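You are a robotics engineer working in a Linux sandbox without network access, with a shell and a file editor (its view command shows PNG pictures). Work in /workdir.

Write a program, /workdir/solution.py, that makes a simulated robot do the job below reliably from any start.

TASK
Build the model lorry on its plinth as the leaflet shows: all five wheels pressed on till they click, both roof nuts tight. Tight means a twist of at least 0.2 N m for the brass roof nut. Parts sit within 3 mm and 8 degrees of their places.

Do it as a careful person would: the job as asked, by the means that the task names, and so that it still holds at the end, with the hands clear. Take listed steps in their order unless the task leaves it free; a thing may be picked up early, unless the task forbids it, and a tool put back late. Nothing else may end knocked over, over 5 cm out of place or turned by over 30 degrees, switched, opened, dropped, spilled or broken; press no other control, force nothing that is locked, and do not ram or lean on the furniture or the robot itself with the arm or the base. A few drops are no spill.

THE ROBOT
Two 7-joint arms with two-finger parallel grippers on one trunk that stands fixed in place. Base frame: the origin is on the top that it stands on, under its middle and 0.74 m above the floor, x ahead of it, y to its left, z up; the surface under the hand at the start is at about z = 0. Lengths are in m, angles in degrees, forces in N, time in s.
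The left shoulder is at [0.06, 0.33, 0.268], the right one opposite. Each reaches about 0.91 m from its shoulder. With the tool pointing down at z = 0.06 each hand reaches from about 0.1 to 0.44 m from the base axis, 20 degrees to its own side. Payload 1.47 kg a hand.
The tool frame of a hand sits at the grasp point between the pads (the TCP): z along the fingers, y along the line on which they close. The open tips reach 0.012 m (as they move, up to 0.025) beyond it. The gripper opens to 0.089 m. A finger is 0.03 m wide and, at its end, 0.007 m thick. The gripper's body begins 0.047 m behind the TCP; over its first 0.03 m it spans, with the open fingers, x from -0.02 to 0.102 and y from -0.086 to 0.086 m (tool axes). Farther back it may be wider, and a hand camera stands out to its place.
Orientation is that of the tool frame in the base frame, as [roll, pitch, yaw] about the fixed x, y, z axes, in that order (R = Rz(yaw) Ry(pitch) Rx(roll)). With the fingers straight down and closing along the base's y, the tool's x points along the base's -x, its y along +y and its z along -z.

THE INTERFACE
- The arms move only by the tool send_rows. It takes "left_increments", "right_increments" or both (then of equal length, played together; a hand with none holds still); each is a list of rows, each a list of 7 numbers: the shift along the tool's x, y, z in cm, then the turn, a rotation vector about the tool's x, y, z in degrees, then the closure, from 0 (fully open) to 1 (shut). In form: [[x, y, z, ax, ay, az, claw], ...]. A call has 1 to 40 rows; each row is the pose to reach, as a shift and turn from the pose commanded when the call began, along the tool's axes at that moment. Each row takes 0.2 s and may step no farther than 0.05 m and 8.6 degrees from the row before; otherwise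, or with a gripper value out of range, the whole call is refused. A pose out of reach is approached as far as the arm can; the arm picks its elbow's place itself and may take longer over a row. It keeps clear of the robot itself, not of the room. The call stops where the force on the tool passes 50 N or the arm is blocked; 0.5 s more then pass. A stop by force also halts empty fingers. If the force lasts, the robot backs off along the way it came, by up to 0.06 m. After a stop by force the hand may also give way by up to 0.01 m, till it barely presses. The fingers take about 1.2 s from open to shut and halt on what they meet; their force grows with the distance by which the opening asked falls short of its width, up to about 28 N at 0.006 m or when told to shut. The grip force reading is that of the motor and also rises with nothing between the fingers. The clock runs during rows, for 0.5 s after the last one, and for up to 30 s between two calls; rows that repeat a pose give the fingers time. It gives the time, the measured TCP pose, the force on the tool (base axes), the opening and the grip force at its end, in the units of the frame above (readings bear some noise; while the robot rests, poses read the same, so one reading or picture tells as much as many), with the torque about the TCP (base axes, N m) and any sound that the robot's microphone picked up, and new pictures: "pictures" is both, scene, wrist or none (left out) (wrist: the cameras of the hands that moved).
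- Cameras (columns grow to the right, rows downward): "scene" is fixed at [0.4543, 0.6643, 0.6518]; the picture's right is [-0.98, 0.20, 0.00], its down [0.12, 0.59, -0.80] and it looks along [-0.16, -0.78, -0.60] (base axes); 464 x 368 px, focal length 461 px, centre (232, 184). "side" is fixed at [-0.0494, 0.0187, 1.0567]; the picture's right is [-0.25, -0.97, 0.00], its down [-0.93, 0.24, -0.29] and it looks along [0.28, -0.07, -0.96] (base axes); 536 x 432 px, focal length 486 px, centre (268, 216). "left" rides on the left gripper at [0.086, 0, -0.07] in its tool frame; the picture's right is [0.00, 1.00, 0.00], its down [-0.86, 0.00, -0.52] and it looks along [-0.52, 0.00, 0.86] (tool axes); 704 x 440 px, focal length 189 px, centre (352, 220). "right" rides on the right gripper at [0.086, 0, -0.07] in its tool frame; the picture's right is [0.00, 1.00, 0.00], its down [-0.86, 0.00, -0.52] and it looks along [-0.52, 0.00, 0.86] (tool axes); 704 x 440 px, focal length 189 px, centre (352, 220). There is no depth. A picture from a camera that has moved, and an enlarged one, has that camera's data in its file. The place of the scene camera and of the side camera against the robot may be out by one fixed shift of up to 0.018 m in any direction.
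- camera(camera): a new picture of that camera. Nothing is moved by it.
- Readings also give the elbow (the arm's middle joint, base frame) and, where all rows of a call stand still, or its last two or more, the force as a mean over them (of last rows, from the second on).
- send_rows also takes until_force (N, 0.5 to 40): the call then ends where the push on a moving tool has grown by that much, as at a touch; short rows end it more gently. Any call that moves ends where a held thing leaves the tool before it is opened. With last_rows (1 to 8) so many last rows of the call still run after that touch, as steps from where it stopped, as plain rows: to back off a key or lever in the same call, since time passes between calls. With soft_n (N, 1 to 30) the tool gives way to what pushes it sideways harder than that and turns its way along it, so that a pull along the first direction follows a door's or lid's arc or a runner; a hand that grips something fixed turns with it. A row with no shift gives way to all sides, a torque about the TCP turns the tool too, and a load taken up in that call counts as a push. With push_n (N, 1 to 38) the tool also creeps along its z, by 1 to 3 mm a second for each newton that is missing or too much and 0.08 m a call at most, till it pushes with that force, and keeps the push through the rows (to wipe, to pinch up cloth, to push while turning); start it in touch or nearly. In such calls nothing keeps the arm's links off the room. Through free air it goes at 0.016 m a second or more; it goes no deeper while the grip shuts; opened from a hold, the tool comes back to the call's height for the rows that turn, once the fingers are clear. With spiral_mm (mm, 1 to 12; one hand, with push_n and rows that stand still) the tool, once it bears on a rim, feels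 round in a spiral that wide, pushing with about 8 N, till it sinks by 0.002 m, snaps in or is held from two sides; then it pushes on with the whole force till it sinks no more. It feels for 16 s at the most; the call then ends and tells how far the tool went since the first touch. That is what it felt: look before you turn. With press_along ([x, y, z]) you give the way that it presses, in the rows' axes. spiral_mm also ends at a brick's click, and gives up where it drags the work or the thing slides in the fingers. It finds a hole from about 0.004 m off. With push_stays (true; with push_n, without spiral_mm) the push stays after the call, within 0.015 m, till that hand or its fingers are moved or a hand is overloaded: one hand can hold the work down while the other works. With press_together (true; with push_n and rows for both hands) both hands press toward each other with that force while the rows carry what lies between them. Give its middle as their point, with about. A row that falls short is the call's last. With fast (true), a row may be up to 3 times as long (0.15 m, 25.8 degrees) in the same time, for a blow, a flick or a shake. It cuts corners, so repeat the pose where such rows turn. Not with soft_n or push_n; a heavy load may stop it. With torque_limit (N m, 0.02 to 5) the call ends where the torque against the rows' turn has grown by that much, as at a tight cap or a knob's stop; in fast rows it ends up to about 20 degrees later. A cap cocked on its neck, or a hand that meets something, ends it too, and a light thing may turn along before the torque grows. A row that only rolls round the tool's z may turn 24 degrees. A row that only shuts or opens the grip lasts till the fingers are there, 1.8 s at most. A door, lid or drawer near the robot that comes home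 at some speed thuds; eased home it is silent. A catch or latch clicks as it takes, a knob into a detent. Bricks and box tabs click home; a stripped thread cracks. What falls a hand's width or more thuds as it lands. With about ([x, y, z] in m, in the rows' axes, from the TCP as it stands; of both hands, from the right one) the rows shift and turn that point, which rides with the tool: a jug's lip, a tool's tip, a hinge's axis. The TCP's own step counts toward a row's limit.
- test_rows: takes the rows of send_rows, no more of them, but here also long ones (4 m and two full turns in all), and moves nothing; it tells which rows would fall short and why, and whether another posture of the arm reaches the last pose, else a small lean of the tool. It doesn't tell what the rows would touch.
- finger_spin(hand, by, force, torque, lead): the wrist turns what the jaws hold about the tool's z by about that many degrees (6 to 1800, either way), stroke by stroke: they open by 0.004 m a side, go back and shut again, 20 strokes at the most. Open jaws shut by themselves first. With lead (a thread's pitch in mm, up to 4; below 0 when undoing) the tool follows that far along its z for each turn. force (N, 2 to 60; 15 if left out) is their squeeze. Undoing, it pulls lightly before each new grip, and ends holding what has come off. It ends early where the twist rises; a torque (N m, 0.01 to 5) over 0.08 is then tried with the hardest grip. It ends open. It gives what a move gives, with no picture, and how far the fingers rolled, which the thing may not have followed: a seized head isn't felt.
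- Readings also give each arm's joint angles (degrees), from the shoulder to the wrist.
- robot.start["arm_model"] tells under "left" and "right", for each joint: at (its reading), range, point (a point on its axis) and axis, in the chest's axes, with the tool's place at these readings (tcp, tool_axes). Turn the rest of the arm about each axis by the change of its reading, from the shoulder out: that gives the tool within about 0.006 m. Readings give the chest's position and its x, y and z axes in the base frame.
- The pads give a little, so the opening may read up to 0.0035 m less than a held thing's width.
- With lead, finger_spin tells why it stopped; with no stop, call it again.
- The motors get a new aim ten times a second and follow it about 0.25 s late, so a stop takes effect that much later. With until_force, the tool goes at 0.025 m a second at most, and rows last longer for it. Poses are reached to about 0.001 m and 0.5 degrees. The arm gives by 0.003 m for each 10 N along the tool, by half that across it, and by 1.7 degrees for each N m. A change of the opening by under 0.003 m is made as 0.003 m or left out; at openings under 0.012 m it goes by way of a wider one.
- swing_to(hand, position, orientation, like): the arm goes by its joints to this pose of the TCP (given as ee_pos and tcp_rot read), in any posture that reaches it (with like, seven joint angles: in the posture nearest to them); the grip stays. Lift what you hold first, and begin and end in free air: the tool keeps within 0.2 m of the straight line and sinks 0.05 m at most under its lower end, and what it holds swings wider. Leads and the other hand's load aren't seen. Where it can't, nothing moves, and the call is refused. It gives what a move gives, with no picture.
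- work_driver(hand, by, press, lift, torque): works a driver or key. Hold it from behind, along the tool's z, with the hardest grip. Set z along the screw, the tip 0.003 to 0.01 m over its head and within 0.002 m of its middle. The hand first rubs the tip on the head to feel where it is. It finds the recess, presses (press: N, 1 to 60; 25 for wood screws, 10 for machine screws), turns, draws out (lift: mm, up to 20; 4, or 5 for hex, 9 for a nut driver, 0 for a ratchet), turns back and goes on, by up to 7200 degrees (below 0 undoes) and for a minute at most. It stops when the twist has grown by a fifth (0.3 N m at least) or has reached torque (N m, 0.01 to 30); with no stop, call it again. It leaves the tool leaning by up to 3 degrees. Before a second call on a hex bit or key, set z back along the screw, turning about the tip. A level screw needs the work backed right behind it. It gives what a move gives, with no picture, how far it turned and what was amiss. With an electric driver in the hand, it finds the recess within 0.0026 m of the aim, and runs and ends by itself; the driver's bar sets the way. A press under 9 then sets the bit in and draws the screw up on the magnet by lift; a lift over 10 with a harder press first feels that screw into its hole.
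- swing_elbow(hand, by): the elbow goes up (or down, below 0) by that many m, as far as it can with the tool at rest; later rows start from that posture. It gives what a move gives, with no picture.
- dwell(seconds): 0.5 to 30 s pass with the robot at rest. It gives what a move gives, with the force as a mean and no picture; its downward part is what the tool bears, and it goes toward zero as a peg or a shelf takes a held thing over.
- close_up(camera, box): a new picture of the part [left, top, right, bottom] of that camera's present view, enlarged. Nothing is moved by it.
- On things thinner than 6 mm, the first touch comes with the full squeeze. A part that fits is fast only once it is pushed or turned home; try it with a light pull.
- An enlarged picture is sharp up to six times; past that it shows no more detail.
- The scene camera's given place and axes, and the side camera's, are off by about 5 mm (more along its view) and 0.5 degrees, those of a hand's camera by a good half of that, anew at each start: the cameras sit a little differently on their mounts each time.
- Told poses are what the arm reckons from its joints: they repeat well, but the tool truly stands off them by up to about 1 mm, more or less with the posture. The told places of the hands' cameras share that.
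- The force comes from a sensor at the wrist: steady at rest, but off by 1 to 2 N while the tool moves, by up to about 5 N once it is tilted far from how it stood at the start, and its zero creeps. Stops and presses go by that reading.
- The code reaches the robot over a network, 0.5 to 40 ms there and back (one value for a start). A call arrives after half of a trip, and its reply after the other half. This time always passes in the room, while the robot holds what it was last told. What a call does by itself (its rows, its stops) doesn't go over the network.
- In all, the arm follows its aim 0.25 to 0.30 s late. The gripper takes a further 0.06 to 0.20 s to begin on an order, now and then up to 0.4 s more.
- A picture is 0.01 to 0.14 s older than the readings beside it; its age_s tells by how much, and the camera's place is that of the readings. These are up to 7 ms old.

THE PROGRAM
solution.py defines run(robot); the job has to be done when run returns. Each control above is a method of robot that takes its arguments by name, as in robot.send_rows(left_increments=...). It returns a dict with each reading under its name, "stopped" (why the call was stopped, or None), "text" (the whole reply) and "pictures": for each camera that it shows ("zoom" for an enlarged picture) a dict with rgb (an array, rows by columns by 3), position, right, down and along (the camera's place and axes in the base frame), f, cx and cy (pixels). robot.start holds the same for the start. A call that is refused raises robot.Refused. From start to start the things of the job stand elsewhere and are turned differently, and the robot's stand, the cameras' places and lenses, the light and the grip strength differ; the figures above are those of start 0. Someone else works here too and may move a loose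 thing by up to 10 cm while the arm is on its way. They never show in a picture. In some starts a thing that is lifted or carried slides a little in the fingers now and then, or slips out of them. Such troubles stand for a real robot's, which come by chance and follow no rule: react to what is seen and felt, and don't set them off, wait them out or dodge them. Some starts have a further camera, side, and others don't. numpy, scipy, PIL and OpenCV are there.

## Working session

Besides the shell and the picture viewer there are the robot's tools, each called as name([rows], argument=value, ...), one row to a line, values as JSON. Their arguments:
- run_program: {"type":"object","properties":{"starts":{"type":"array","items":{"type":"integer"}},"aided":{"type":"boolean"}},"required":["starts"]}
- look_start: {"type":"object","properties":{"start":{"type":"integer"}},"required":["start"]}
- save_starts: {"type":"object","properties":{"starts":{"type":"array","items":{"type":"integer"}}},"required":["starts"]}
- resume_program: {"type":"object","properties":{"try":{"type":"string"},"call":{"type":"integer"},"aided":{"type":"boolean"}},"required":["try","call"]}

Start 0 reads:
clock: 0.0
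left_ee_pos: [0.4588, -0.0609, 0.2558]
left_tcp_rot: [-180.0, 0.0, -180.0]
left_wrist_force: [0.0, 0.0, 0.0]
left_ft_torque: [0.0, 0.0, 0.0]
left_grip_width: 0.0887
left_gripper_force: 0.0
left_joint angles: [40.0, 16.4, 5.2, 91.6, -1.6, 72.1, -134.5]
left_elbow: [0.159, 0.241, 0.534]
right_ee_pos: [0.4489, -0.4573, 0.2824]
right_tcp_rot: [-180.0, 0.0, -180.0]
right_wrist_force: [0.0, 0.0, 0.0]
right_ft_torque: [0.0, 0.0, 0.0]
right_grip_width: 0.0887
right_gripper_force: 0.1
right_joint angles: [-77.4, -22.8, 51.0, 121.3, 18.2, 74.3, 146.2]
right_elbow: [0.0821, -0.2401, 0.5509]
chest position: [0.0, 0.0001, 0.2681]
chest axes: [[1.0, 0.0004, 0.0], [-0.0004, 1.0, 0.0], [0.0, 0.0, 1.0]]
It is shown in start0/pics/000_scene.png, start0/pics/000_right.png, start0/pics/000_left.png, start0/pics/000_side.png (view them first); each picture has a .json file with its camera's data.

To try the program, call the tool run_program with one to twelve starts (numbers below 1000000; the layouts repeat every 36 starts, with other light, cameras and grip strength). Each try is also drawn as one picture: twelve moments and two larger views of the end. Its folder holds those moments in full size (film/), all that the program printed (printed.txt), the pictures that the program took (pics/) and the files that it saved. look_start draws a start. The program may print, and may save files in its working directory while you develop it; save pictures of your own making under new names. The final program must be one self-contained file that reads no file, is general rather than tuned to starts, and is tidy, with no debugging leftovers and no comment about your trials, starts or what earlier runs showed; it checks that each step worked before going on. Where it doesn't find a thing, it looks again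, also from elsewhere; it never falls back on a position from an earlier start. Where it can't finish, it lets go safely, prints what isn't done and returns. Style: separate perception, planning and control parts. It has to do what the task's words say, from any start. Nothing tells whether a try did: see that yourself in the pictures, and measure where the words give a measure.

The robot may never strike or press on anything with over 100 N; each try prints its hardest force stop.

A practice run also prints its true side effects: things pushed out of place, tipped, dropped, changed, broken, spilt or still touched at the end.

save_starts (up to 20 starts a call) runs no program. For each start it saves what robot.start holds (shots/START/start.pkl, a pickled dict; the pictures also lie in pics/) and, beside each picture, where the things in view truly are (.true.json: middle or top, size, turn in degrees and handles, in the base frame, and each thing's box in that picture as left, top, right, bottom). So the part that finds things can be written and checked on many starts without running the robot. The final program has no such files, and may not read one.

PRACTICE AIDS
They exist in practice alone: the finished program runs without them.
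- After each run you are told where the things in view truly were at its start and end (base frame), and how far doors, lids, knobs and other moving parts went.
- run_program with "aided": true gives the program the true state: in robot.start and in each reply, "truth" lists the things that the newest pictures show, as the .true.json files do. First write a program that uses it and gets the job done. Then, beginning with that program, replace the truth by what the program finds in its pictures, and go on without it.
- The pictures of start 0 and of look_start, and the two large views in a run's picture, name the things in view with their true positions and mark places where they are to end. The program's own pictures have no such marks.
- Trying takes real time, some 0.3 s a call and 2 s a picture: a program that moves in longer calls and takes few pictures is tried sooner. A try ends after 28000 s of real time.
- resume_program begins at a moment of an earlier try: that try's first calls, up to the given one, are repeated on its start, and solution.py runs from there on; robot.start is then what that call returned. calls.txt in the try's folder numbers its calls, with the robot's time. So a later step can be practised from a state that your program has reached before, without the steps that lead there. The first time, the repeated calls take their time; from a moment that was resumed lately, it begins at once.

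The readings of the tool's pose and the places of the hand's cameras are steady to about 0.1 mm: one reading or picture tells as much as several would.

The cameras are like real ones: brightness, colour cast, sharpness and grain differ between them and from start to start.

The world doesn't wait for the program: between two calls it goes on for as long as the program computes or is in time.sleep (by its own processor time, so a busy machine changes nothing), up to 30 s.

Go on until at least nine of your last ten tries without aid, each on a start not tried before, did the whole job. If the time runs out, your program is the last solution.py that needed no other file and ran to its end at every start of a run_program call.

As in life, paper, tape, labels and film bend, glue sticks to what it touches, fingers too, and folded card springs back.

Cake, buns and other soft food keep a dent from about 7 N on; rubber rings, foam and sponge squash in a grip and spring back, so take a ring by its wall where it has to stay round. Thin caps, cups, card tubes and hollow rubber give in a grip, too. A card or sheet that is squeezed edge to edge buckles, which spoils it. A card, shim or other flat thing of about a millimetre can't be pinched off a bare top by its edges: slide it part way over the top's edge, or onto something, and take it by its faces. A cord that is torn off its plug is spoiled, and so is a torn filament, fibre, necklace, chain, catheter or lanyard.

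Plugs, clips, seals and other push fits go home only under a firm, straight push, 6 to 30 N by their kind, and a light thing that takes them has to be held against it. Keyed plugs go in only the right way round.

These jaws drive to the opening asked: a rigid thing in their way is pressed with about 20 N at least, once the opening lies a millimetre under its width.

```bash
cd /workdir; ls -laR . | head -50; cat start0/pics/*.json; nproc; free -g; python3 -V; pip list 2>/dev/null | head -80
```

```text
.:
total 16
drwxr-xr-x  4 agent agent 4096 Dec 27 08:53 .
drwxr-xr-x 22 root  root  4096 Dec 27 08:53 ..
drwxr-xr-x  2 agent agent 4096 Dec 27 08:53 pics
drwxr-xr-x  3 agent agent 4096 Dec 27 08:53 start0

./pics:
total 8
drwxr-xr-x 2 agent agent 4096 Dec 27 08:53 .
drwxr-xr-x 4 agent agent 4096 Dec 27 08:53 ..

./start0:
total 12
drwxr-xr-x 3 agent agent 4096 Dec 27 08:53 .
drwxr-xr-x 4 agent agent 4096 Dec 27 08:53 ..
drwxr-xr-x 2 agent agent 4096 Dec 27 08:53 pics

./start0/pics:
total 1516
drwxr-xr-x 2 agent agent   4096 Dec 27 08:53 .
drwxr-xr-x 3 agent agent   4096 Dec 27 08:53 ..
-rw-r--r-- 1 agent agent    194 Jan  1  1970 000_left.json
-rw-r--r-- 1 agent agent 394714 Jan  1  1970 000_left.png
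-rw-r--r-- 1 agent agent    198 Jan  1  1970 000_right.json
-rw-r--r-- 1 agent agent 496209 Jan  1  1970 000_right.png
-rw-r--r-- 1 agent agent    198 Jan  1  1970 000_scene.json
-rw-r--r-- 1 agent agent 286087 Jan  1  1970 000_scene.png
-rw-r--r-- 1 agent agent    200 Jan  1  1970 000_side.json
-rw-r--r-- 1 agent agent 342340 Jan  1  1970 000_side.png
{"position": [0.3728, -0.0601, 0.3262], "right": [-0.0, 1.0, 0.0005], "down": [0.8558, -0.0002, 0.5173], "along": [0.5173, 0.0004, -0.8558], "f": 188.9, "cx": 352.0, "cy": 220.0, "age_s": 0.035}{"position": [0.3627, -0.4572, 0.3516], "right": [0.0006, 1.0, -0.0006], "down": [0.8557, -0.0002, 0.5175], "along": [0.5175, -0.0008, -0.8557], "f": 188.9, "cx": 352.0, "cy": 220.0, "age_s": 0.028}{"position": [0.4543, 0.6643, 0.6518], "right": [-0.9788, 0.2048, 0.0], "down": [0.1238, 0.5915, -0.7968], "along": [-0.1632, -0.7799, -0.6043], "f": 460.9, "cx": 232.0, "cy": 184.0, "age_s": 0.064}{"position": [-0.0494, 0.0187, 1.0567], "right": [-0.2524, -0.9676, 0.0], "down": [-0.9266, 0.2417, -0.2881], "along": [0.2788, -0.0727, -0.9576], "f": 486.1, "cx": 268.0, "cy": 216.0, "age_s": 0.078}2
               total        used        free      shared  buff/cache   available
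Mem:               3           0           3           0           0           3
Swap:              0           0           0
Python 3.13.15
```

View /workdir/start0/pics/000_scene.png

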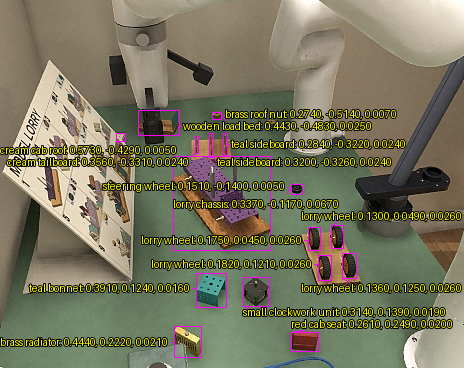

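View /workdir/start0/pics/000_right.png

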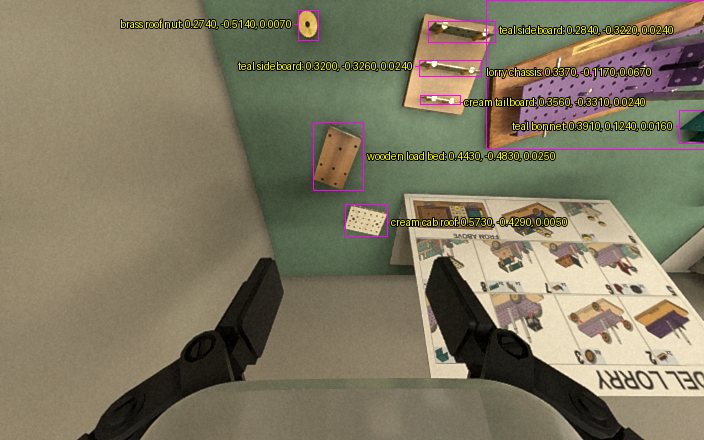

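View /workdir/start0/pics/000_left.png

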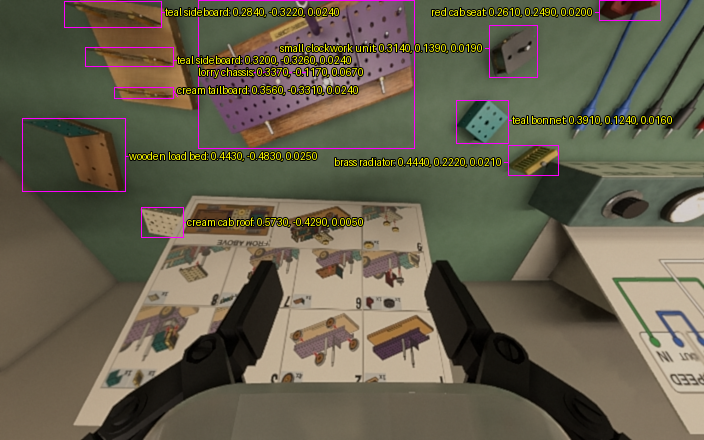

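View /workdir/start0/pics/000_side.png

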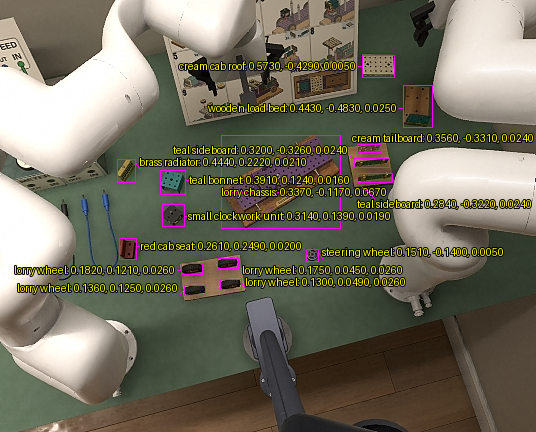

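save_starts(starts=[0,1,2,3,4,5,6,7,8,9,10,11,12,13,14,15,16,17,18,19])

```text
shots/0: start.pkl, pics/000_scene.true.json, pics/000_right.true.json, pics/000_left.true.json, pics/000_side.true.json
shots/1: start.pkl, pics/000_scene.true.json, pics/000_right.true.json, pics/000_left.true.json, pics/000_side.true.json
shots/2: start.pkl, pics/000_scene.true.json, pics/000_right.true.json, pics/000_left.true.json, pics/000_side.true.json
shots/3: start.pkl, pics/000_scene.true.json, pics/000_right.true.json, pics/000_left.true.json, pics/000_side.true.json
shots/4: start.pkl, pics/000_scene.true.json, pics/000_right.true.json, pics/000_left.true.json, pics/000_side.true.json
shots/5: start.pkl, pics/000_scene.true.json, pics/000_right.true.json, pics/000_left.true.json, pics/000_side.true.json
shots/6: start.pkl, pics/000_scene.true.json, pics/000_right.true.json, pics/000_left.true.json, pics/000_side.true.json
shots/7: start.pkl, pics/000_scene.true.json, pics/000_right.true.json, pics/000_left.true.json, pics/000_side.true.json
shots/8: start.pkl, pics/000_scene.true.json, pics/000_right.true.json, pics/000_left.true.json, pics/000_side.true.json
shots/9: start.pkl, pics/000_scene.true.json, pics/000_right.true.json, pics/000_left.true.json, pics/000_side.true.json
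shots/10: start.pkl, pics/000_scene.true.json, pics/000_right.true.json, pics/000_left.true.json, pics/000_side.true.json
shots/11: start.pkl, pics/000_scene.true.json, pics/000_right.true.json, pics/000_left.true.json, pics/000_side.true.json
shots/12: start.pkl, pics/000_scene.true.json, pics/000_right.true.json, pics/000_left.true.json, pics/000_side.true.json
shots/13: start.pkl, pics/000_scene.true.json, pics/000_right.true.json, pics/000_left.true.json, pics/000_side.true.json
shots/14: start.pkl, pics/000_scene.true.json, pics/000_right.true.json, pics/000_left.true.json, pics/000_side.true.json
shots/15: start.pkl, pics/000_scene.true.json, pics/000_right.true.json, pics/000_left.true.json, pics/000_side.true.json
shots/16: start.pkl, pics/000_scene.true.json, pics/000_right.true.json, pics/000_left.true.json, pics/000_side.true.json
shots/17: start.pkl, pics/000_scene.true.json, pics/000_right.true.json, pics/000_left.true.json, pics/000_side.true.json
shots/18: start.pkl, pics/000_scene.true.json, pics/000_right.true.json, pics/000_left.true.json, pics/000_side.true.json
shots/19: start.pkl, pics/000_scene.true.json, pics/000_right.true.json, pics/000_left.true.json, pics/000_side.true.json
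```

```bash
cd /workdir; ls -R shots | head -40; cat shots/0/*/*scene*true.json | head -300; python3 -c "import numpy, scipy, cv2, PIL; print(numpy.__version__, scipy.__version__, cv2.__version__, PIL.__version__)"; python3 -c "import matplotlib"; python3 -c "import mujoco"; python3 -c "import torch"; python3 -c "import sklearn";  which gcc g++ cc
```

```text
shots:
0
1
10
11
12
13
14
15
16
17
18
19
2
3
4
5
6
7
8
9

shots/0:
pics
start.pkl

shots/0/pics:
000_left.json
000_left.png
000_left.true.json
000_right.json
000_right.png
000_right.true.json
000_scene.json
000_scene.png
000_scene.true.json
000_side.json
000_side.png
000_side.true.json

{"time_s": 0.0, "things": [{"name": "lorry chassis", "centre": [0.337, -0.117, 0.067], "size": [0.256, 0.11, 0.133], "yaw": -72.0, "tilt": 0, "foot_top_z": [0.0, 0.133], "box": [173, 156, 270, 250]}, {"name": "small clockwork unit", "centre": [0.314, 0.139, 0.019], "size": [0.034, 0.034, 0.037], "yaw": -55.0, "tilt": 0, "foot_top_z": [0.0, 0.037], "box": [243, 277, 269, 306]}, {"name": "teal bonnet", "centre": [0.391, 0.124, 0.016], "size": [0.039, 0.04, 0.031], "yaw": 150.0, "tilt": 0, "foot_top_z": [0.0, 0.031], "box": [196, 273, 226, 307]}, {"name": "brass radiator", "centre": [0.444, 0.222, 0.021], "size": [0.011, 0.044, 0.042], "yaw": 47.0, "tilt": 0, "foot_top_z": [0.0, 0.042], "box": [174, 326, 201, 357]}, {"name": "red cab seat", "centre": [0.261, 0.249, 0.02], "size": [0.024, 0.038, 0.04], "yaw": 74.0, "tilt": 0, "foot_top_z": [0.0, 0.04], "box": [291, 332, 318, 351]}, {"name": "cream cab roof", "centre": [0.573, -0.429, 0.005], "size": [0.076, 0.056, 0.01], "yaw": 75.0, "tilt": 0, "foot_top_z": [0.0, 0.01], "box": [116, 133, 125, 141]}, {"name": "wooden load bed", "centre": [0.443, -0.483, 0.025], "size": [0.102, 0.057, 0.05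], "yaw": -22.0, "tilt": 0, "foot_top_z": [0.0, 0.05], "box": [138, 110, 179, 135]}, {"name": "teal sideboard", "centre": [0.284, -0.322, 0.024], "size": [0.076, 0.007, 0.035], "yaw": -97.0, "tilt": 0, "foot_top_z": [0.006, 0.041], "box": [223, 133, 227, 155]}, {"name": "teal sideboard", "centre": [0.32, -0.326, 0.024], "size": [0.076, 0.007, 0.035], "yaw": -97.0, "tilt": 0, "foot_top_z": [0.006, 0.041], "box": [209, 133, 213, 157]}, {"name": "cream tailboard", "centre": [0.356, -0.331, 0.024], "size": [0.051, 0.007, 0.035], "yaw": -97.0, "tilt": 0, "foot_top_z": [0.006, 0.041], "box": [195, 136, 198, 153]}, {"name": "lorry wheel", "centre": [0.136, 0.125, 0.026], "size": [0.044, 0.044, 0.013], "yaw": -95.0, "tilt": 90, "foot_top_z": [0.003, 0.049], "box": [342, 253, 356, 278]}, {"name": "lorry wheel", "centre": [0.13, 0.049, 0.026], "size": [0.044, 0.044, 0.013], "yaw": -95.0, "tilt": 90, "foot_top_z": [0.003, 0.049], "box": [331, 225, 343, 248]}, {"name": "lorry wheel", "centre": [0.182, 0.121, 0.026], "size": [0.044, 0.044, 0.013], "yaw": -95.0, "tilt": 90, "foot_top_z": [0.003, 0.049], "box": [318, 255, 331, 280]}, {"name": "lorry wheel", "centre": [0.175, 0.045, 0.026], "size": [0.044, 0.044, 0.013], "yaw": -95.0, "tilt": 90, "foot_top_z": [0.003, 0.049], "box": [308, 227, 320, 250]}, {"name": "steering wheel", "centre": [0.151, -0.14, 0.005], "size": [0.026, 0.026, 0.009], "yaw": 17.0, "tilt": 0, "foot_top_z": [0.0, 0.009], "box": [291, 184, 302, 194]}, {"name": "brass roof nut", "centre": [0.274, -0.514, 0.007], "size": [0.025, 0.025, 0.013], "yaw": -177.0, "tilt": 0, "foot_top_z": [0.0, 0.013], "box": [212, 112, 221, 119]}]}2.3.5 1.16.1 4.12.0 12.3.0Traceback (most recent call last):
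  File "<string>", line 1, in <module>
    import matplotlib
ModuleNotFoundError: No module named 'matplotlib'
Traceback (most recent call last):
  File "<string>", line 1, in <module>
    import torch
ModuleNotFoundError: No module named 'torch'
Traceback (most recent call last):
  File "<string>", line 1, in <module>
    import sklearn
ModuleNotFoundError: No module named 'sklearn'
which: no gcc in (/usr/local/sbin:/usr/local/bin:/usr/sbin:/usr/bin:/sbin:/bin)
which: no g++ in (/usr/local/sbin:/usr/local/bin:/usr/sbin:/usr/bin:/sbin:/bin)
which: no cc in (/usr/local/sbin:/usr/local/bin:/usr/sbin:/usr/bin:/sbin:/bin)
```

save_starts(starts=[20,21,22,23,24,25,26,27,28,29,30,31,32,33,34,35])

```text
shots/20: start.pkl, pics/000_scene.true.json, pics/000_right.true.json, pics/000_left.true.json, pics/000_side.true.json
shots/21: start.pkl, pics/000_scene.true.json, pics/000_right.true.json, pics/000_left.true.json, pics/000_side.true.json
shots/22: start.pkl, pics/000_scene.true.json, pics/000_right.true.json, pics/000_left.true.json, pics/000_side.true.json
shots/23: start.pkl, pics/000_scene.true.json, pics/000_right.true.json, pics/000_left.true.json, pics/000_side.true.json
shots/24: start.pkl, pics/000_scene.true.json, pics/000_right.true.json, pics/000_left.true.json, pics/000_side.true.json
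shots/25: start.pkl, pics/000_scene.true.json, pics/000_right.true.json, pics/000_left.true.json, pics/000_side.true.json
shots/26: start.pkl, pics/000_scene.true.json, pics/000_right.true.json, pics/000_left.true.json, pics/000_side.true.json
shots/27: start.pkl, pics/000_scene.true.json, pics/000_right.true.json, pics/000_left.true.json, pics/000_side.true.json
shots/28: start.pkl, pics/000_scene.true.json, pics/000_right.true.json, pics/000_left.true.json, pics/000_side.true.json
shots/29: start.pkl, pics/000_scene.true.json, pics/000_right.true.json, pics/000_left.true.json, pics/000_side.true.json
shots/30: start.pkl, pics/000_scene.true.json, pics/000_right.true.json, pics/000_left.true.json, pics/000_side.true.json
shots/31: start.pkl, pics/000_scene.true.json, pics/000_right.true.json, pics/000_left.true.json, pics/000_side.true.json
shots/32: start.pkl, pics/000_scene.true.json, pics/000_right.true.json, pics/000_left.true.json, pics/000_side.true.json
shots/33: start.pkl, pics/000_scene.true.json, pics/000_right.true.json, pics/000_left.true.json, pics/000_side.true.json
shots/34: start.pkl, pics/000_scene.true.json, pics/000_right.true.json, pics/000_left.true.json, pics/000_side.true.json
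shots/35: start.pkl, pics/000_scene.true.json, pics/000_right.true.json, pics/000_left.true.json, pics/000_side.true.json
```

```bash
cd /workdir; python3 -c "
import pickle, numpy as np
s=pickle.load(open('shots/0/start.pkl','rb'))
def show(d,ind=0):
    for k,v in d.items():
        if isinstance(v,dict):
            print(' '*ind+k); show(v,ind+2)
        elif isinstance(v,np.ndarray) and v.size>50: print(' '*ind+k,v.shape)
        else: print(' '*ind+k,repr(v))
show(s)
"
```

```text
stopped None
text 'clock: 0.0\nleft_ee_pos: [0.4588, -0.0609, 0.2558]\nleft_tcp_rot: [-180.0, 0.0, -180.0]\nleft_wrist_force: [0.0, 0.0, 0.0]\nleft_ft_torque: [0.0, 0.0, 0.0]\nleft_grip_width: 0.0887\nleft_gripper_force: 0.0\nleft_joint angles: [40.0, 16.4, 5.2, 91.6, -1.6, 72.1, -134.5]\nleft_elbow: [0.159, 0.241, 0.534]\nright_ee_pos: [0.4489, -0.4573, 0.2824]\nright_tcp_rot: [-180.0, 0.0, -180.0]\nright_wrist_force: [0.0, 0.0, 0.0]\nright_ft_torque: [0.0, 0.0, 0.0]\nright_grip_width: 0.0887\nright_gripper_force: 0.1\nright_joint angles: [-77.4, -22.8, 51.0, 121.3, 18.2, 74.3, 146.2]\nright_elbow: [0.0821, -0.2401, 0.5509]\nchest position: [0.0, 0.0001, 0.2681]\nchest axes: [[1.0, 0.0004, 0.0], [-0.0004, 1.0, 0.0], [0.0, 0.0, 1.0]]'
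clock 0.0
left_ee_pos [0.4588, -0.0609, 0.2558]
left_tcp_rot [-180.0, 0.0, -180.0]
left_wrist_force [0.0, 0.0, 0.0]
left_ft_torque [0.0, 0.0, 0.0]
left_grip_width 0.0887
left_gripper_force 0.0
left_joint angles [40.0, 16.4, 5.2, 91.6, -1.6, 72.1, -134.5]
left_elbow [0.159, 0.241, 0.534]
right_ee_pos [0.4489, -0.4573, 0.2824]
right_tcp_rot [-180.0, 0.0, -180.0]
right_wrist_force [0.0, 0.0, 0.0]
right_ft_torque [0.0, 0.0, 0.0]
right_grip_width 0.0887
right_gripper_force 0.1
right_joint angles [-77.4, -22.8, 51.0, 121.3, 18.2, 74.3, 146.2]
right_elbow [0.0821, -0.2401, 0.5509]
chest position [0.0, 0.0001, 0.2681]
chest axes [[1.0, 0.0004, 0.0], [-0.0004, 1.0, 0.0], [0.0, 0.0, 1.0]]
pictures
  scene
    position array([0.4543, 0.6643, 0.6518])
    right array([-0.9788,  0.2048,  0.    ])
    down array([ 0.1238,  0.5915, -0.7968])
    along array([-0.1632, -0.7799, -0.6043])
    f 460.9
    cx 232.0
    cy 184.0
    age_s 0.064
    rgb (368, 464, 3)
  right
    position array([ 0.3627, -0.4572,  0.3516])
    right array([ 6.e-04,  1.e+00, -6.e-04])
    down array([ 8.557e-01, -2.000e-04,  5.175e-01])
    along array([ 5.175e-01, -8.000e-04, -8.557e-01])
    f 188.9
    cx 352.0
    cy 220.0
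    age_s 0.028
    rgb (440, 704, 3)
  left
    position array([ 0.3728, -0.0601,  0.3262])
    right array([-0.e+00,  1.e+00,  5.e-04])
    down array([ 8.558e-01, -2.000e-04,  5.173e-01])
    along array([ 5.173e-01,  4.000e-04, -8.558e-01])
    f 188.9
    cx 352.0
    cy 220.0
    age_s 0.035
    rgb (440, 704, 3)
  side
    position array([-0.0494,  0.0187,  1.0567])
    right array([-0.2524, -0.9676,  0.    ])
    down array([-0.9266,  0.2417, -0.2881])
    along array([ 0.2788, -0.0727, -0.9576])
    f 486.1
    cx 268.0
    cy 216.0
    age_s 0.078
    rgb (432, 536, 3)
arm_model
  left
    at [40.0, 16.42, 5.24, 91.56, -1.56, 72.1, -134.48]
    range [[-175.0, 175.0], [-116.0, 118.0], [-175.0, 175.0], [-3.0, 181.0], [-175.0, 175.0], [-95.0, 178.0], [-175.0, 175.0]]
    point [[0.06, 0.33, 0.0], [0.06, 0.33, 0.0], [0.1234, 0.2768, 0.2811], [0.1588, 0.2409, 0.2663], [0.4054, -0.0071, 0.2348], [0.4054, -0.0071, 0.2348], [0.4586, -0.0613, 0.1377]]
    axis [[0.0, 0.0, -1.0], [0.6428, 0.7661, 0.0], [-0.2165, 0.1817, -0.9592], [0.7072, 0.7065, -0.0258], [-0.6669, 0.6788, 0.3074], [0.7133, 0.7008, 0.0], [0.0, 0.0, 1.0]]
    slides [False, False, False, False, False, False, False]
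    tcp [0.4586, -0.0613, -0.012]
    tool_axes [[-1.0, -0.0002, 0.0], [-0.0002, 1.0, 0.0], [0.0, 0.0, -1.0]]
  right
    at [-77.45, -22.75, 50.98, 121.29, 18.15, 74.26, 146.18]
    range [[-175.0, 175.0], [-116.0, 118.0], [-175.0, 175.0], [-3.0, 181.0], [-175.0, 175.0], [-95.0, 178.0], [-175.0, 175.0]]
    point [[0.06, -0.33, 0.0], [0.06, -0.33, 0.0], [0.0354, -0.2194, 0.2702], [0.0818, -0.2403, 0.283], [0.3857, -0.4149, 0.2611], [0.3857, -0.4149, 0.2611], [0.4488, -0.4573, 0.1642]]
    axis [[0.0, 0.0, 1.0], [0.9761, 0.2173, 0.0], [-0.084, 0.3775, 0.9222], [0.4589, 0.8362, -0.3005], [0.7995, -0.5361, -0.2708], [0.5568, 0.8307, -0.0006], [0.0001, -0.0008, -1.0]]
    slides [False, False, False, False, False, False, False]
    tcp [0.4488, -0.4574, 0.0144]
    tool_axes [[-1.0, 0.0003, -0.0001], [0.0003, 1.0, -0.0008], [0.0001, -0.0008, -1.0]]
```

```bash
cd /workdir; mkdir -p v; python3 -c "
import pickle, numpy as np, cv2, json, glob
ims=[]
for i in range(36):
    s=pickle.load(open(f'shots/{i}/start.pkl','rb'))
    p=s['pictures']
    th={}
    for f in sorted(glob.glob(f'shots/{i}/pics/*.true.json')):
        for t in json.load(open(f))['things']:
            th[(t['name'],tuple(t['centre']))]=t
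    print(i,list(p), s['left_ee_pos'], s['right_ee_pos'], p['scene']['position'],p['scene']['rgb'].shape, p['side']['position'] if 'side' in p else None, p['left']['f'],p['left']['rgb'].shape, len(th))
    im=np.zeros((380,480,3),np.uint8); r=cv2.resize(p['scene']['rgb'],(480,380)); im[:]=r
    cv2.putText(im,str(i),(5,25),0,0.9,(255,0,0),2)
    ims.append(im)
for k in range(3):
    g=np.vstack([np.hstack(ims[k*12+r*4:k*12+r*4+4]) for r in range(3)])
    cv2.imwrite(f'v/scenes{k}.png',g[:,:,::-1])
"
```

```text
0 ['scene', 'right', 'left', 'side'] [0.4588, -0.0609, 0.2558] [0.4489, -0.4573, 0.2824] [0.4543 0.6643 0.6518] (368, 464, 3) [-0.0494  0.0187  1.0567] 188.9 (440, 704, 3) 16
1 ['scene', 'right', 'left', 'side'] [0.4628, 0.0147, 0.3439] [0.3949, -0.413, 0.2922] [0.3713 0.7114 0.4269] (368, 464, 3) [ 0.0935 -0.0214  1.0224] 188.9 (440, 704, 3) 16
2 ['scene', 'right', 'left', 'side'] [0.3893, -0.0428, 0.2991] [0.0687, -0.7305, 0.3541] [ 0.0476 -0.2264  1.1135] (368, 464, 3) [0.3633 0.5174 0.5592] 188.9 (440, 704, 3) 16
3 ['scene', 'right', 'left', 'side'] [0.3818, 0.0902, 0.2885] [0.3862, -0.2546, 0.3428] [0.0914 0.7839 0.3588] (368, 464, 3) [0.5165 1.4879 0.6958] 188.9 (440, 704, 3) 16
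4 ['scene', 'right', 'left', 'side'] [0.5052, 0.0125, 0.2485] [0.4181, -0.2995, 0.2882] [0.4006 0.6041 0.7418] (368, 464, 3) [-0.0188  0.1293  0.9725] 188.9 (440, 704, 3) 16
5 ['scene', 'right', 'left', 'side'] [0.4625, -0.0054, 0.2738] [0.0686, -0.7301, 0.2666] [-0.0816  0.2895  0.519 ] (368, 464, 3) [0.1274 1.0814 0.7894] 188.9 (440, 704, 3) 16
6 ['scene', 'right', 'left', 'side'] [0.463, -0.0018, 0.3045] [0.3344, -0.3875, 0.2808] [0.1378 0.7344 0.473 ] (368, 464, 3) [0.6236 1.419  0.6984] 188.9 (440, 704, 3) 16
7 ['scene', 'right', 'left', 'side'] [0.4618, -0.03, 0.2493] [0.0684, -0.7305, 0.2599] [0.0646 0.2463 0.7426] (368, 464, 3) [0.6035 0.4062 0.3355] 188.9 (440, 704, 3) 16
8 ['scene', 'right', 'left', 'side'] [0.4449, 0.1273, 0.2674] [0.3866, -0.2553, 0.3342] [0.5226 0.8283 0.324 ] (368, 464, 3) [-0.14   -0.1429  1.039 ] 188.9 (440, 704, 3) 16
9 ['scene', 'right', 'left', 'side'] [0.4626, -0.0149, 0.286] [0.1862, -0.7098, 0.2555] [-0.1461  0.2807  0.5992] (368, 464, 3) [0.445  0.4278 0.5207] 188.9 (440, 704, 3) 16
10 ['scene', 'right', 'left', 'side'] [0.4462, 0.1243, 0.2495] [0.44, -0.2702, 0.2487] [0.287  0.8283 0.3434] (368, 464, 3) [ 0.0687 -0.0077  1.0527] 188.9 (440, 704, 3) 16
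11 ['scene', 'right', 'left', 'side'] [0.386, 0.0656, 0.2938] [0.3862, -0.255, 0.291] [0.1291 0.7114 0.6695] (368, 464, 3) [0.3967 1.5314 0.7059] 188.9 (440, 704, 3) 16
12 ['scene', 'right', 'left', 'side'] [0.3885, 0.0451, 0.3122] [0.4742, -0.395, 0.2709] [0.1327 0.6929 0.6534] (368, 464, 3) [0.2022 0.0303 1.0656] 188.9 (440, 704, 3) 16
13 ['scene', 'right', 'left', 'side'] [0.4578, 0.0714, 0.261] [0.3694, -0.2786, 0.319] [0.422  0.7502 0.6997] (368, 464, 3) [-0.0996 -0.1041  1.0827] 188.9 (440, 704, 3) 16
14 ['scene', 'right', 'left', 'side'] [0.4621, -0.0251, 0.3478] [0.3493, -0.5192, 0.3563] [-0.1286  0.2297  0.8493] (368, 464, 3) [0.5049 0.6256 0.3879] 188.9 (440, 704, 3) 16
15 ['scene', 'right', 'left', 'side'] [0.4296, 0.1712, 0.2776] [0.4014, -0.2304, 0.3178] [-0.0263 -0.015   1.0601] (368, 464, 3) [0.2367 0.8296 0.3198] 188.9 (440, 704, 3) 16
16 ['scene', 'right', 'left', 'side'] [0.3768, 0.1091, 0.3403] [0.4295, -0.1747, 0.26] [0.5791 0.5379 0.681 ] (368, 464, 3) [-0.0052  0.0113  0.964 ] 188.9 (440, 704, 3) 16
17 ['scene', 'right', 'left', 'side'] [0.3823, 0.0819, 0.3176] [0.4865, -0.4474, 0.3542] [0.2717 0.6762 0.7592] (368, 464, 3) [ 0.1056 -0.0637  1.1221] 188.9 (440, 704, 3) 16
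18 ['scene', 'right', 'left', 'side'] [0.3873, 0.0575, 0.3394] [0.4314, -0.3143, 0.294] [0.605  0.5475 0.6935] (368, 464, 3) [ 0.059  -0.1314  1.0744] 188.9 (440, 704, 3) 16
19 ['scene', 'right', 'left', 'side'] [0.4553, 0.0826, 0.258] [0.3911, -0.2473, 0.2773] [-0.0815 -0.0068  0.7741] (368, 464, 3) [0.5664 0.6037 0.821 ] 188.9 (440, 704, 3) 16
20 ['scene', 'right', 'left', 'side'] [0.4624, -0.0183, 0.2544] [0.3751, -0.4087, 0.3399] [0.1514 0.7017 0.4167] (368, 464, 3) [0.2955 0.0568 1.0722] 188.9 (440, 704, 3) 16
21 ['scene', 'right', 'left', 'side'] [0.3904, 0.0364, 0.3219] [0.4227, -0.3432, 0.2774] [-0.0855 -0.0037  0.7704] (368, 464, 3) [0.2092 0.7716 0.4186] 188.9 (440, 704, 3) 16
22 ['scene', 'right', 'left', 'side'] [0.3692, 0.1284, 0.3137] [0.4078, -0.2906, 0.256] [0.1917 0.7083 0.7683] (368, 464, 3) [-0.0089  0.1155  1.069 ] 188.9 (440, 704, 3) 16
23 ['scene', 'right', 'left', 'side'] [0.3896, -0.036, 0.317] [0.0686, -0.7303, 0.3001] [0.3322 0.4118 0.7123] (368, 464, 3) [ 0.0748 -0.1938  1.0768] 188.9 (440, 704, 3) 16
24 ['scene', 'right', 'left', 'side'] [0.3905, 0.0346, 0.3121] [0.3631, -0.2869, 0.3222] [-0.0183  0.1236  1.0586] (368, 464, 3) [0.2578 0.8077 0.5324] 188.9 (440, 704, 3) 16
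25 ['scene', 'right', 'left', 'side'] [0.5019, 0.282, 0.2515] [0.4279, -0.1766, 0.2965] [-0.0435  0.4706  0.8322] (368, 464, 3) [0.2834 0.8311 0.4172] 188.9 (440, 704, 3) 16
26 ['scene', 'right', 'left', 'side'] [0.3801, 0.0951, 0.3036] [0.3438, -0.1884, 0.3503] [0.0651 0.8374 0.4853] (368, 464, 3) [0.5229 1.5396 0.7346] 188.9 (440, 704, 3) 16
27 ['scene', 'right', 'left', 'side'] [0.4631, -0.0168, 0.2473] [0.0679, -0.7304, 0.3558] [ 0.129  -0.4978  1.059 ] (368, 464, 3) [0.458  0.4204 0.398 ] 188.9 (440, 704, 3) 16
28 ['scene', 'right', 'left', 'side'] [0.457, 0.0741, 0.2511] [0.4003, -0.2313, 0.3266] [0.5007 0.6843 0.7363] (368, 464, 3) [-0.0283  0.1337  1.0674] 188.9 (440, 704, 3) 16
29 ['scene', 'right', 'left', 'side'] [0.3863, 0.0645, 0.2885] [0.4127, -0.21, 0.2604] [0.2431 0.7125 0.6378] (368, 464, 3) [-0.0081  0.1674  1.3651] 188.9 (440, 704, 3) 16
30 ['scene', 'right', 'left', 'side'] [0.3904, 0.0323, 0.3234] [0.367, -0.2824, 0.3444] [-0.0843 -0.0039  0.7714] (368, 464, 3) [0.3475 0.8298 0.3651] 188.9 (440, 704, 3) 16
31 ['scene', 'right', 'left', 'side'] [0.377, 0.1067, 0.3243] [0.4407, -0.3016, 0.2598] [0.3479 0.6297 0.742 ] (368, 464, 3) [-0.074  -0.1841  1.0022] 188.9 (440, 704, 3) 16
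32 ['scene', 'right', 'left', 'side'] [0.3866, 0.0629, 0.3342] [0.385, -0.2567, 0.2959] [-0.0895 -0.0166  0.7685] (368, 464, 3) [0.2864 0.8046 0.3574] 188.9 (440, 704, 3) 16
33 ['scene', 'right', 'left', 'side'] [0.4615, -0.0367, 0.226] [0.3558, -0.5252, 0.343] [0.4271 0.5283 0.345 ] (368, 464, 3) [-0.0314 -0.5966  1.4257] 188.9 (440, 704, 3) 16
34 ['scene', 'right', 'left', 'side'] [0.461, 0.0433, 0.2594] [0.3614, -0.2892, 0.3327] [0.314  0.8286 0.4748] (368, 464, 3) [ 0.1014 -0.1383  1.1018] 188.9 (440, 704, 3) 16
35 ['scene', 'right', 'left', 'side'] [0.3871, 0.0619, 0.2911] [0.4175, -0.3327, 0.2903] [0.3098 0.8425 0.3474] (368, 464, 3) [ 0.1122 -0.2022  1.0589] 188.9 (440, 704, 3) 16
```

View /workdir/v/scenes0.png

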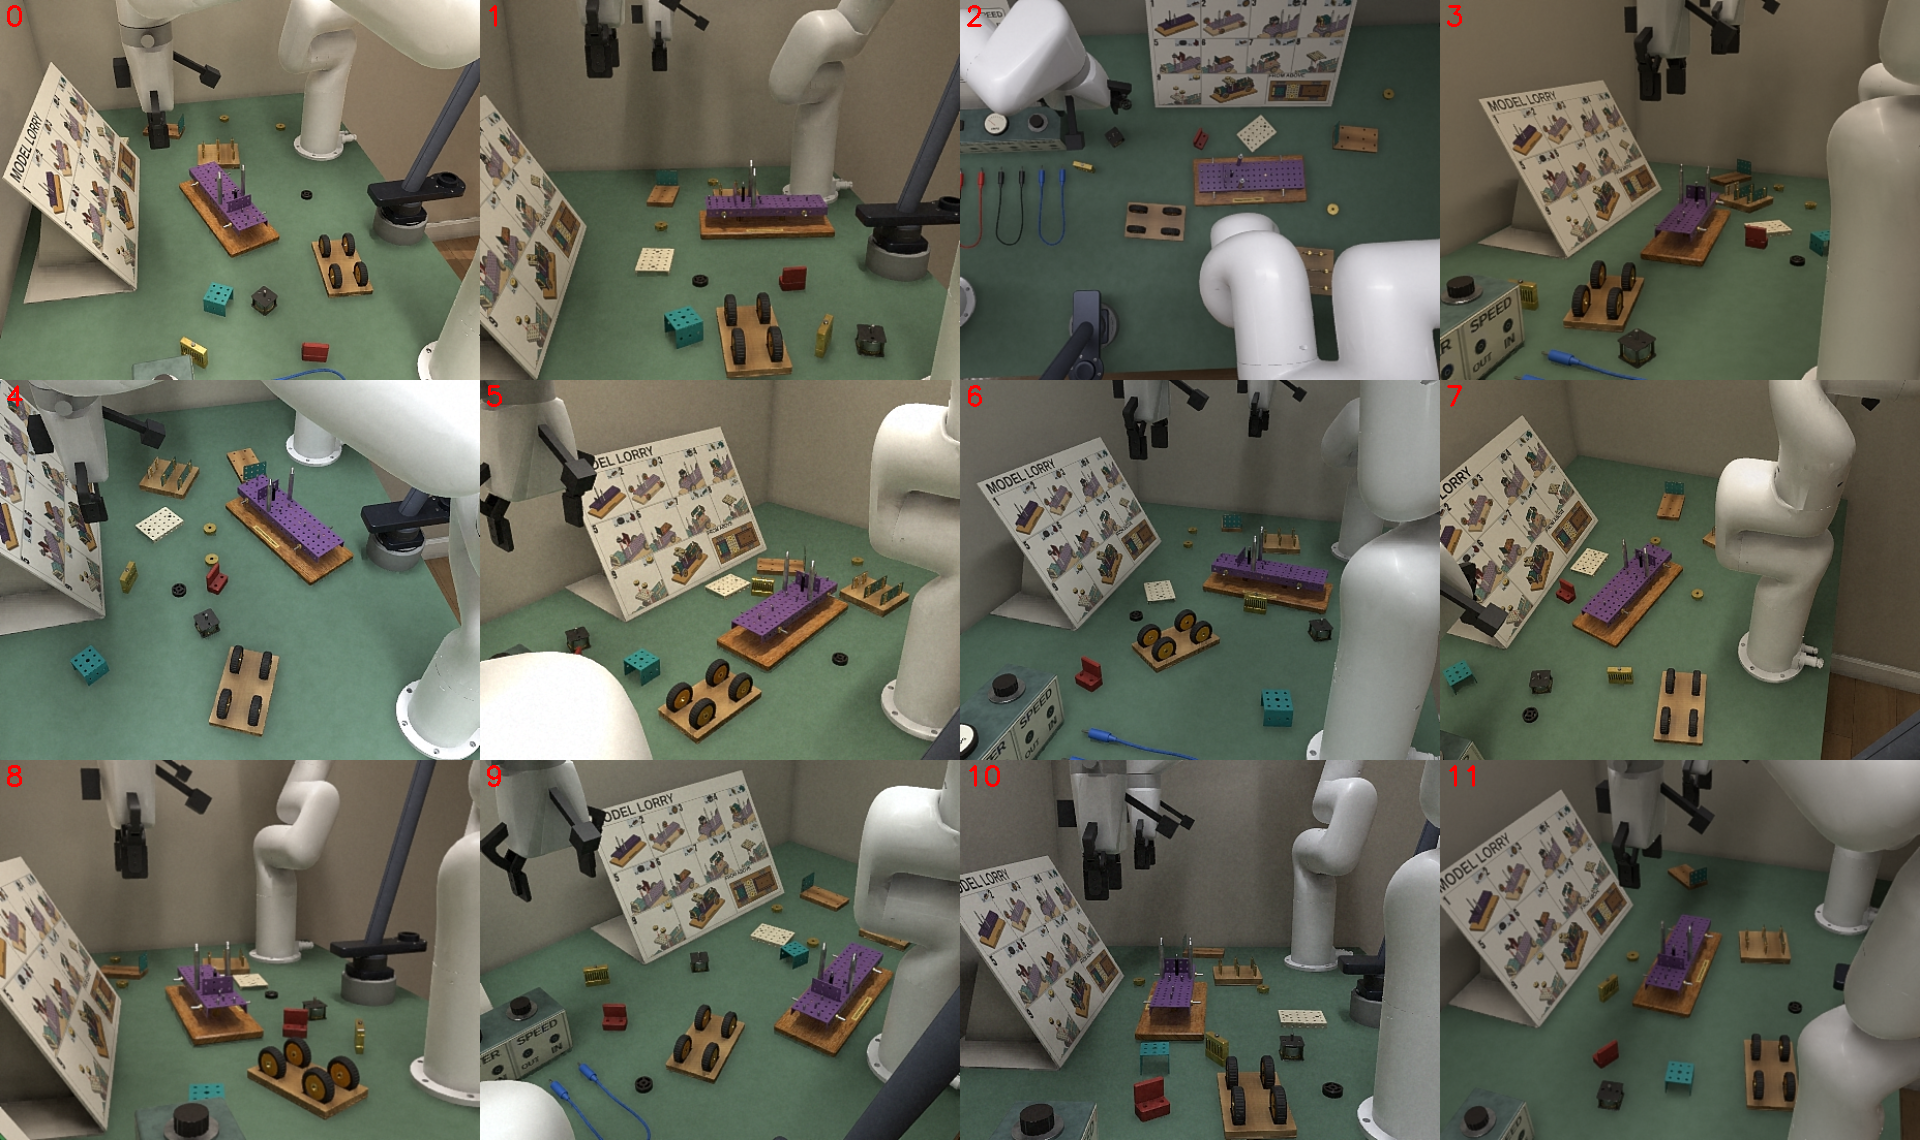

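View /workdir/v/scenes1.png

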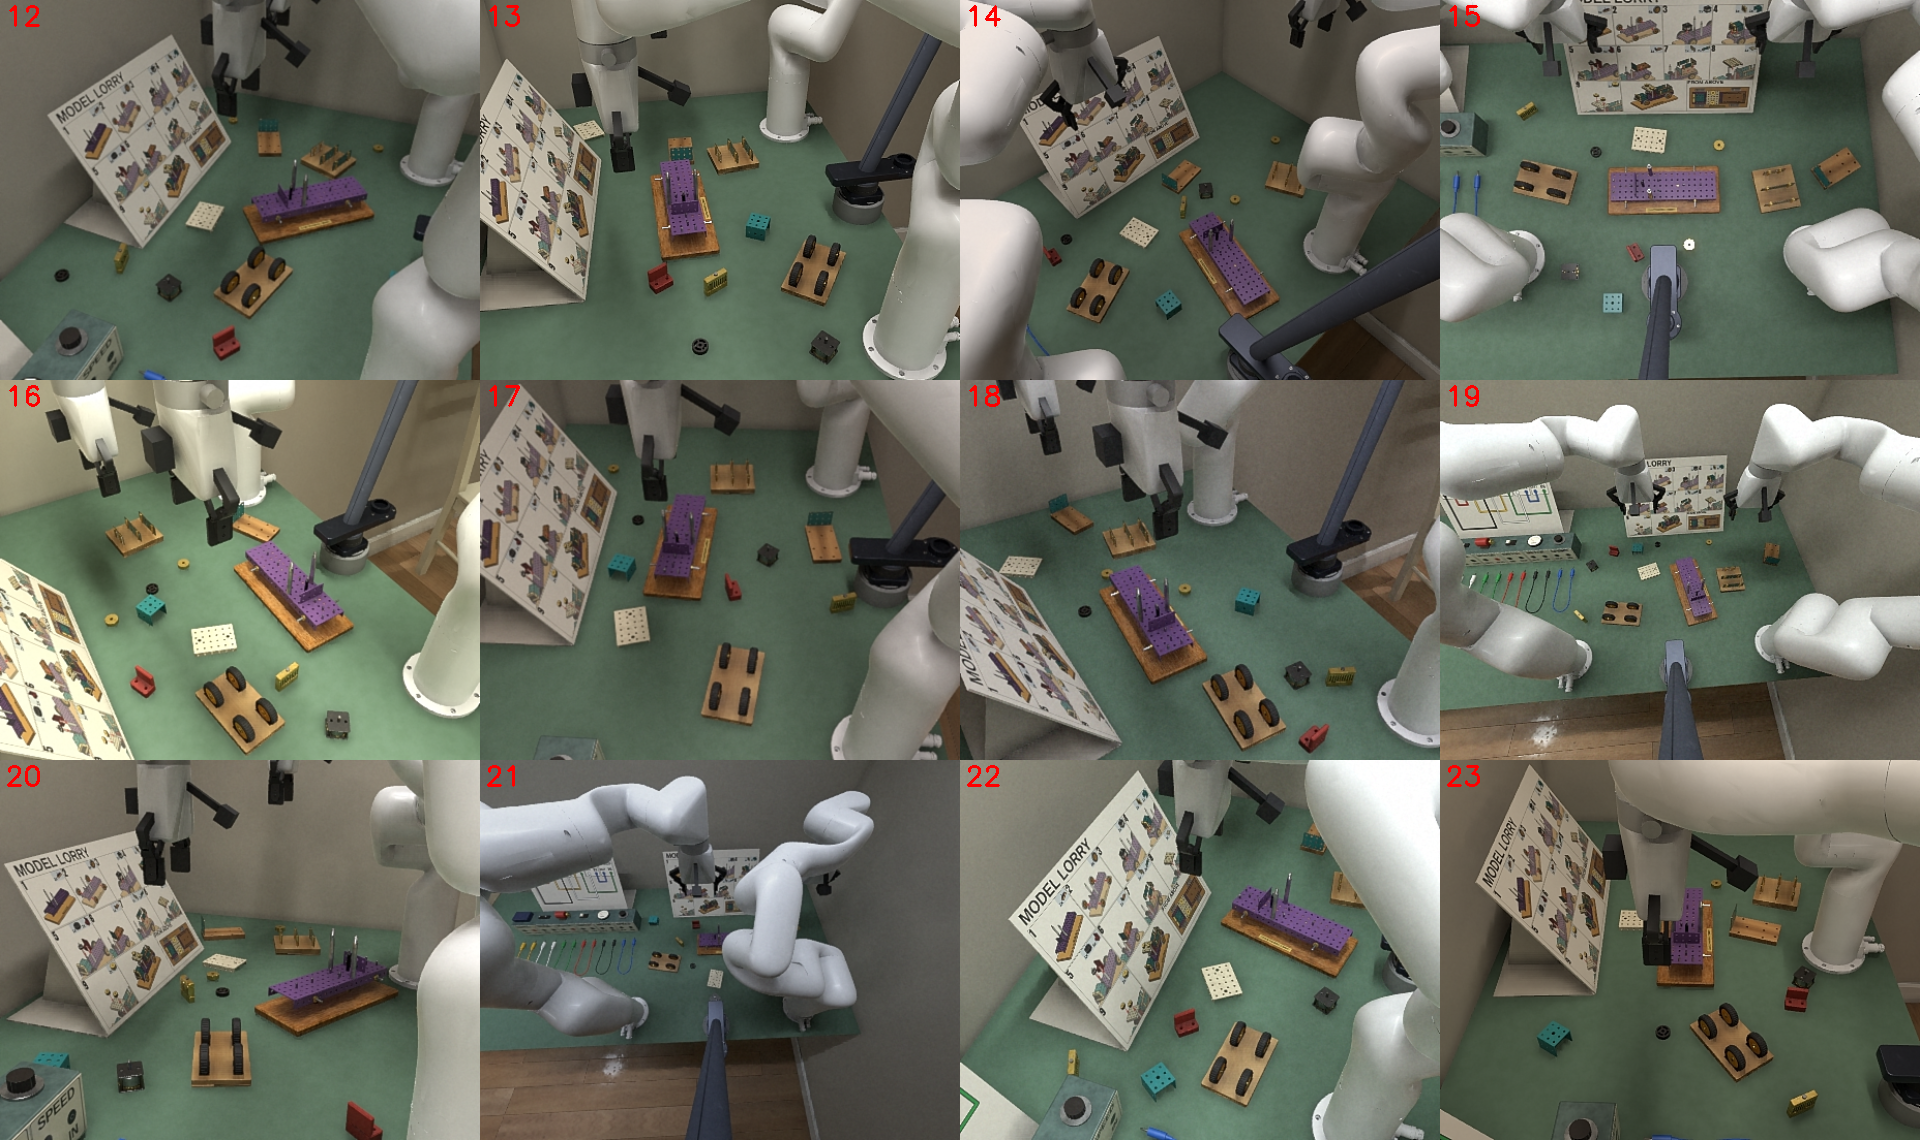

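```bash
cd /workdir; python3 -c "
import pickle, numpy as np, cv2, json, glob, collections
D=collections.defaultdict(list)
for i in range(36):
    th={}
    for f in sorted(glob.glob(f'shots/{i}/pics/*.true.json')):
        for t in json.load(open(f))['things']:
            th[(t['name'],tuple(t['centre']))]=t
    for (n,c),t in th.items(): D[n].append((i,*c,t['yaw'],*t['size']))
for n,v in D.items():
    v=np.array(v); print(n,len(v),'min',v.min(0)[1:],'max',v.max(0)[1:])
print([ (int(v[0]),v[1],v[2],v[4]) for v in D['lorry chassis']])
"
```

```text
lorry chassis 36 min [ 1.62e-01 -5.17e-01  6.70e-02 -1.39e+02  2.56e-01  1.10e-01  1.33e-01] max [3.85e-01 7.40e-02 6.70e-02 1.78e+02 2.56e-01 1.10e-01 1.33e-01]
small clockwork unit 36 min [ 2.80e-02 -3.17e-01  1.90e-02 -1.80e+02  3.40e-02  3.40e-02  3.70e-02] max [6.29e-01 3.38e-01 1.90e-02 1.80e+02 3.40e-02 3.40e-02 3.70e-02]
teal bonnet 36 min [-4.00e-02 -4.19e-01  1.60e-02 -1.64e+02  3.90e-02  4.00e-02  3.10e-02] max [5.91e-01 3.55e-01 1.60e-02 1.79e+02 3.90e-02 4.00e-02 3.10e-02]
brass radiator 36 min [ 7.90e-02 -4.41e-01  2.10e-02 -1.72e+02  1.10e-02  4.40e-02  4.20e-02] max [6.08e-01 3.77e-01 2.10e-02 1.64e+02 1.10e-02 4.40e-02 4.20e-02]
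red cab seat 36 min [ 2.00e-03 -3.49e-01  2.00e-02 -1.67e+02  2.40e-02  3.80e-02  4.00e-02] max [5.18e-01 3.30e-01 2.00e-02 1.50e+02 2.40e-02 3.80e-02 4.00e-02]
cream cab roof 36 min [ 1.38e-01 -4.60e-01  5.00e-03 -1.44e+02  7.60e-02  5.60e-02  1.00e-02] max [6.75e-01 2.48e-01 5.00e-03 1.68e+02 7.60e-02 5.60e-02 1.00e-02]
wooden load bed 36 min [ 8.20e-02 -7.20e-01  2.50e-02 -1.77e+02  1.02e-01  5.70e-02  5.00e-02] max [ 5.38e-01 -1.11e-01  2.50e-02  1.75e+02  1.02e-01  5.70e-02  5.00e-02]
teal sideboard 72 min [ 6.30e-02 -6.86e-01  2.40e-02 -1.19e+02  7.60e-02  7.00e-03  3.50e-02] max [ 3.92e-01 -1.65e-01  2.40e-02 -5.00e+01  7.60e-02  7.00e-03  3.50e-02]
cream tailboard 36 min [ 1.35e-01 -6.94e-01  2.40e-02 -1.19e+02  5.10e-02  7.00e-03  3.50e-02] max [ 4.24e-01 -1.56e-01  2.40e-02 -5.00e+01  5.10e-02  7.00e-03  3.50e-02]
lorry wheel 144 min [ 7.20e-02 -2.70e-01  2.60e-02 -1.27e+02  4.40e-02  4.40e-02  1.30e-02] max [ 4.34e-01  3.29e-01  2.60e-02 -5.40e+01  4.40e-02  4.40e-02  1.30e-02]
steering wheel 36 min [ 2.90e-02 -4.15e-01  5.00e-03 -1.73e+02  2.60e-02  2.60e-02  9.00e-03] max [6.49e-01 3.62e-01 5.00e-03 1.74e+02 2.60e-02 2.60e-02 9.00e-03]
brass roof nut 36 min [ 1.61e-01 -6.95e-01  7.00e-03 -1.77e+02  2.50e-02  2.50e-02  1.30e-02] max [6.51e-01 7.60e-02 7.00e-03 1.80e+02 2.50e-02 2.50e-02 1.30e-02]
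[(0, 0.337, -0.117, -72.0), (1, 0.196, -0.171, 178.0), (2, 0.31, -0.35, -90.0), (3, 0.381, -0.032, 95.0), (4, 0.186, -0.085, 117.0), (5, 0.332, -0.376, 89.0), (6, 0.242, -0.081, 175.0), (7, 0.37, -0.39, 77.0), (8, 0.31, 0.0, -90.0), (9, 0.22, -0.372, -81.0), (10, 0.359, -0.021, 90.0), (11, 0.36, -0.05, -90.0), (12, 0.279, -0.066, -139.0), (13, 0.36, -0.05, -90.0), (14, 0.193, -0.121, 167.0), (15, 0.21, 0.0, -90.0), (16, 0.165, 0.037, -89.0), (17, 0.385, -0.077, -94.0), (18, 0.36, -0.05, -90.0), (19, 0.276, -0.079, 12.0), (20, 0.223, -0.155, 54.0), (21, 0.36, -0.05, -90.0), (22, 0.241, -0.039, 165.0), (23, 0.36, -0.35, -90.0), (24, 0.221, -0.062, 167.0), (25, 0.233, 0.074, 178.0), (26, 0.31, 0.0, -90.0), (27, 0.207, -0.485, -20.0), (28, 0.282, -0.041, -2.0), (29, 0.247, 0.025, 20.0), (30, 0.196, -0.076, 75.0), (31, 0.162, -0.028, 68.0), (32, 0.221, -0.039, -83.0), (33, 0.21, -0.517, 170.0), (34, 0.195, -0.037, -4.0), (35, 0.36, -0.05, -90.0)]
```

```bash
cd /workdir; cat > solution.py <<'EOF'
import numpy as np, pickle, cv2
from scipy.spatial.transform import Rotation as Rot
def run(robot):
    s=robot.start
    print(s.keys())
    n=0
    def zoom(cam,box):
        r=robot.close_up(camera=cam,box=box)
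        z=r['pictures']['zoom']
        print(cam,box,z['rgb'].shape,z['f'],z['cx'],z['cy'],r['text'])
    R=Rot.from_euler('xyz',[180,0,180],degrees=True)
    R2=Rot.from_euler('y',-20,degrees=True)*R
    r=robot.swing_to(hand='right',position=[0.3,-0.6,0.3],orientation=[180,0,180])
    print(r['text'])
    r=robot.swing_to(hand='left',position=[0.47,-0.15,0.2],orientation=list(R2.as_euler('xyz',degrees=True)))
    print(r['text'])
    r=robot.camera(camera='left')
    print(r['text'],{k:v for k,v in r['pictures']['left'].items() if k!='rgb'})
    zoom('left',[150,0,550,300])
    zoom('left',[250,100,367,173])
    zoom('left',[250,100,300,200])
    zoom('scene',[0,50,150,300])
    print(s.get('truth'))
EOF
```

```text
(no output)
```

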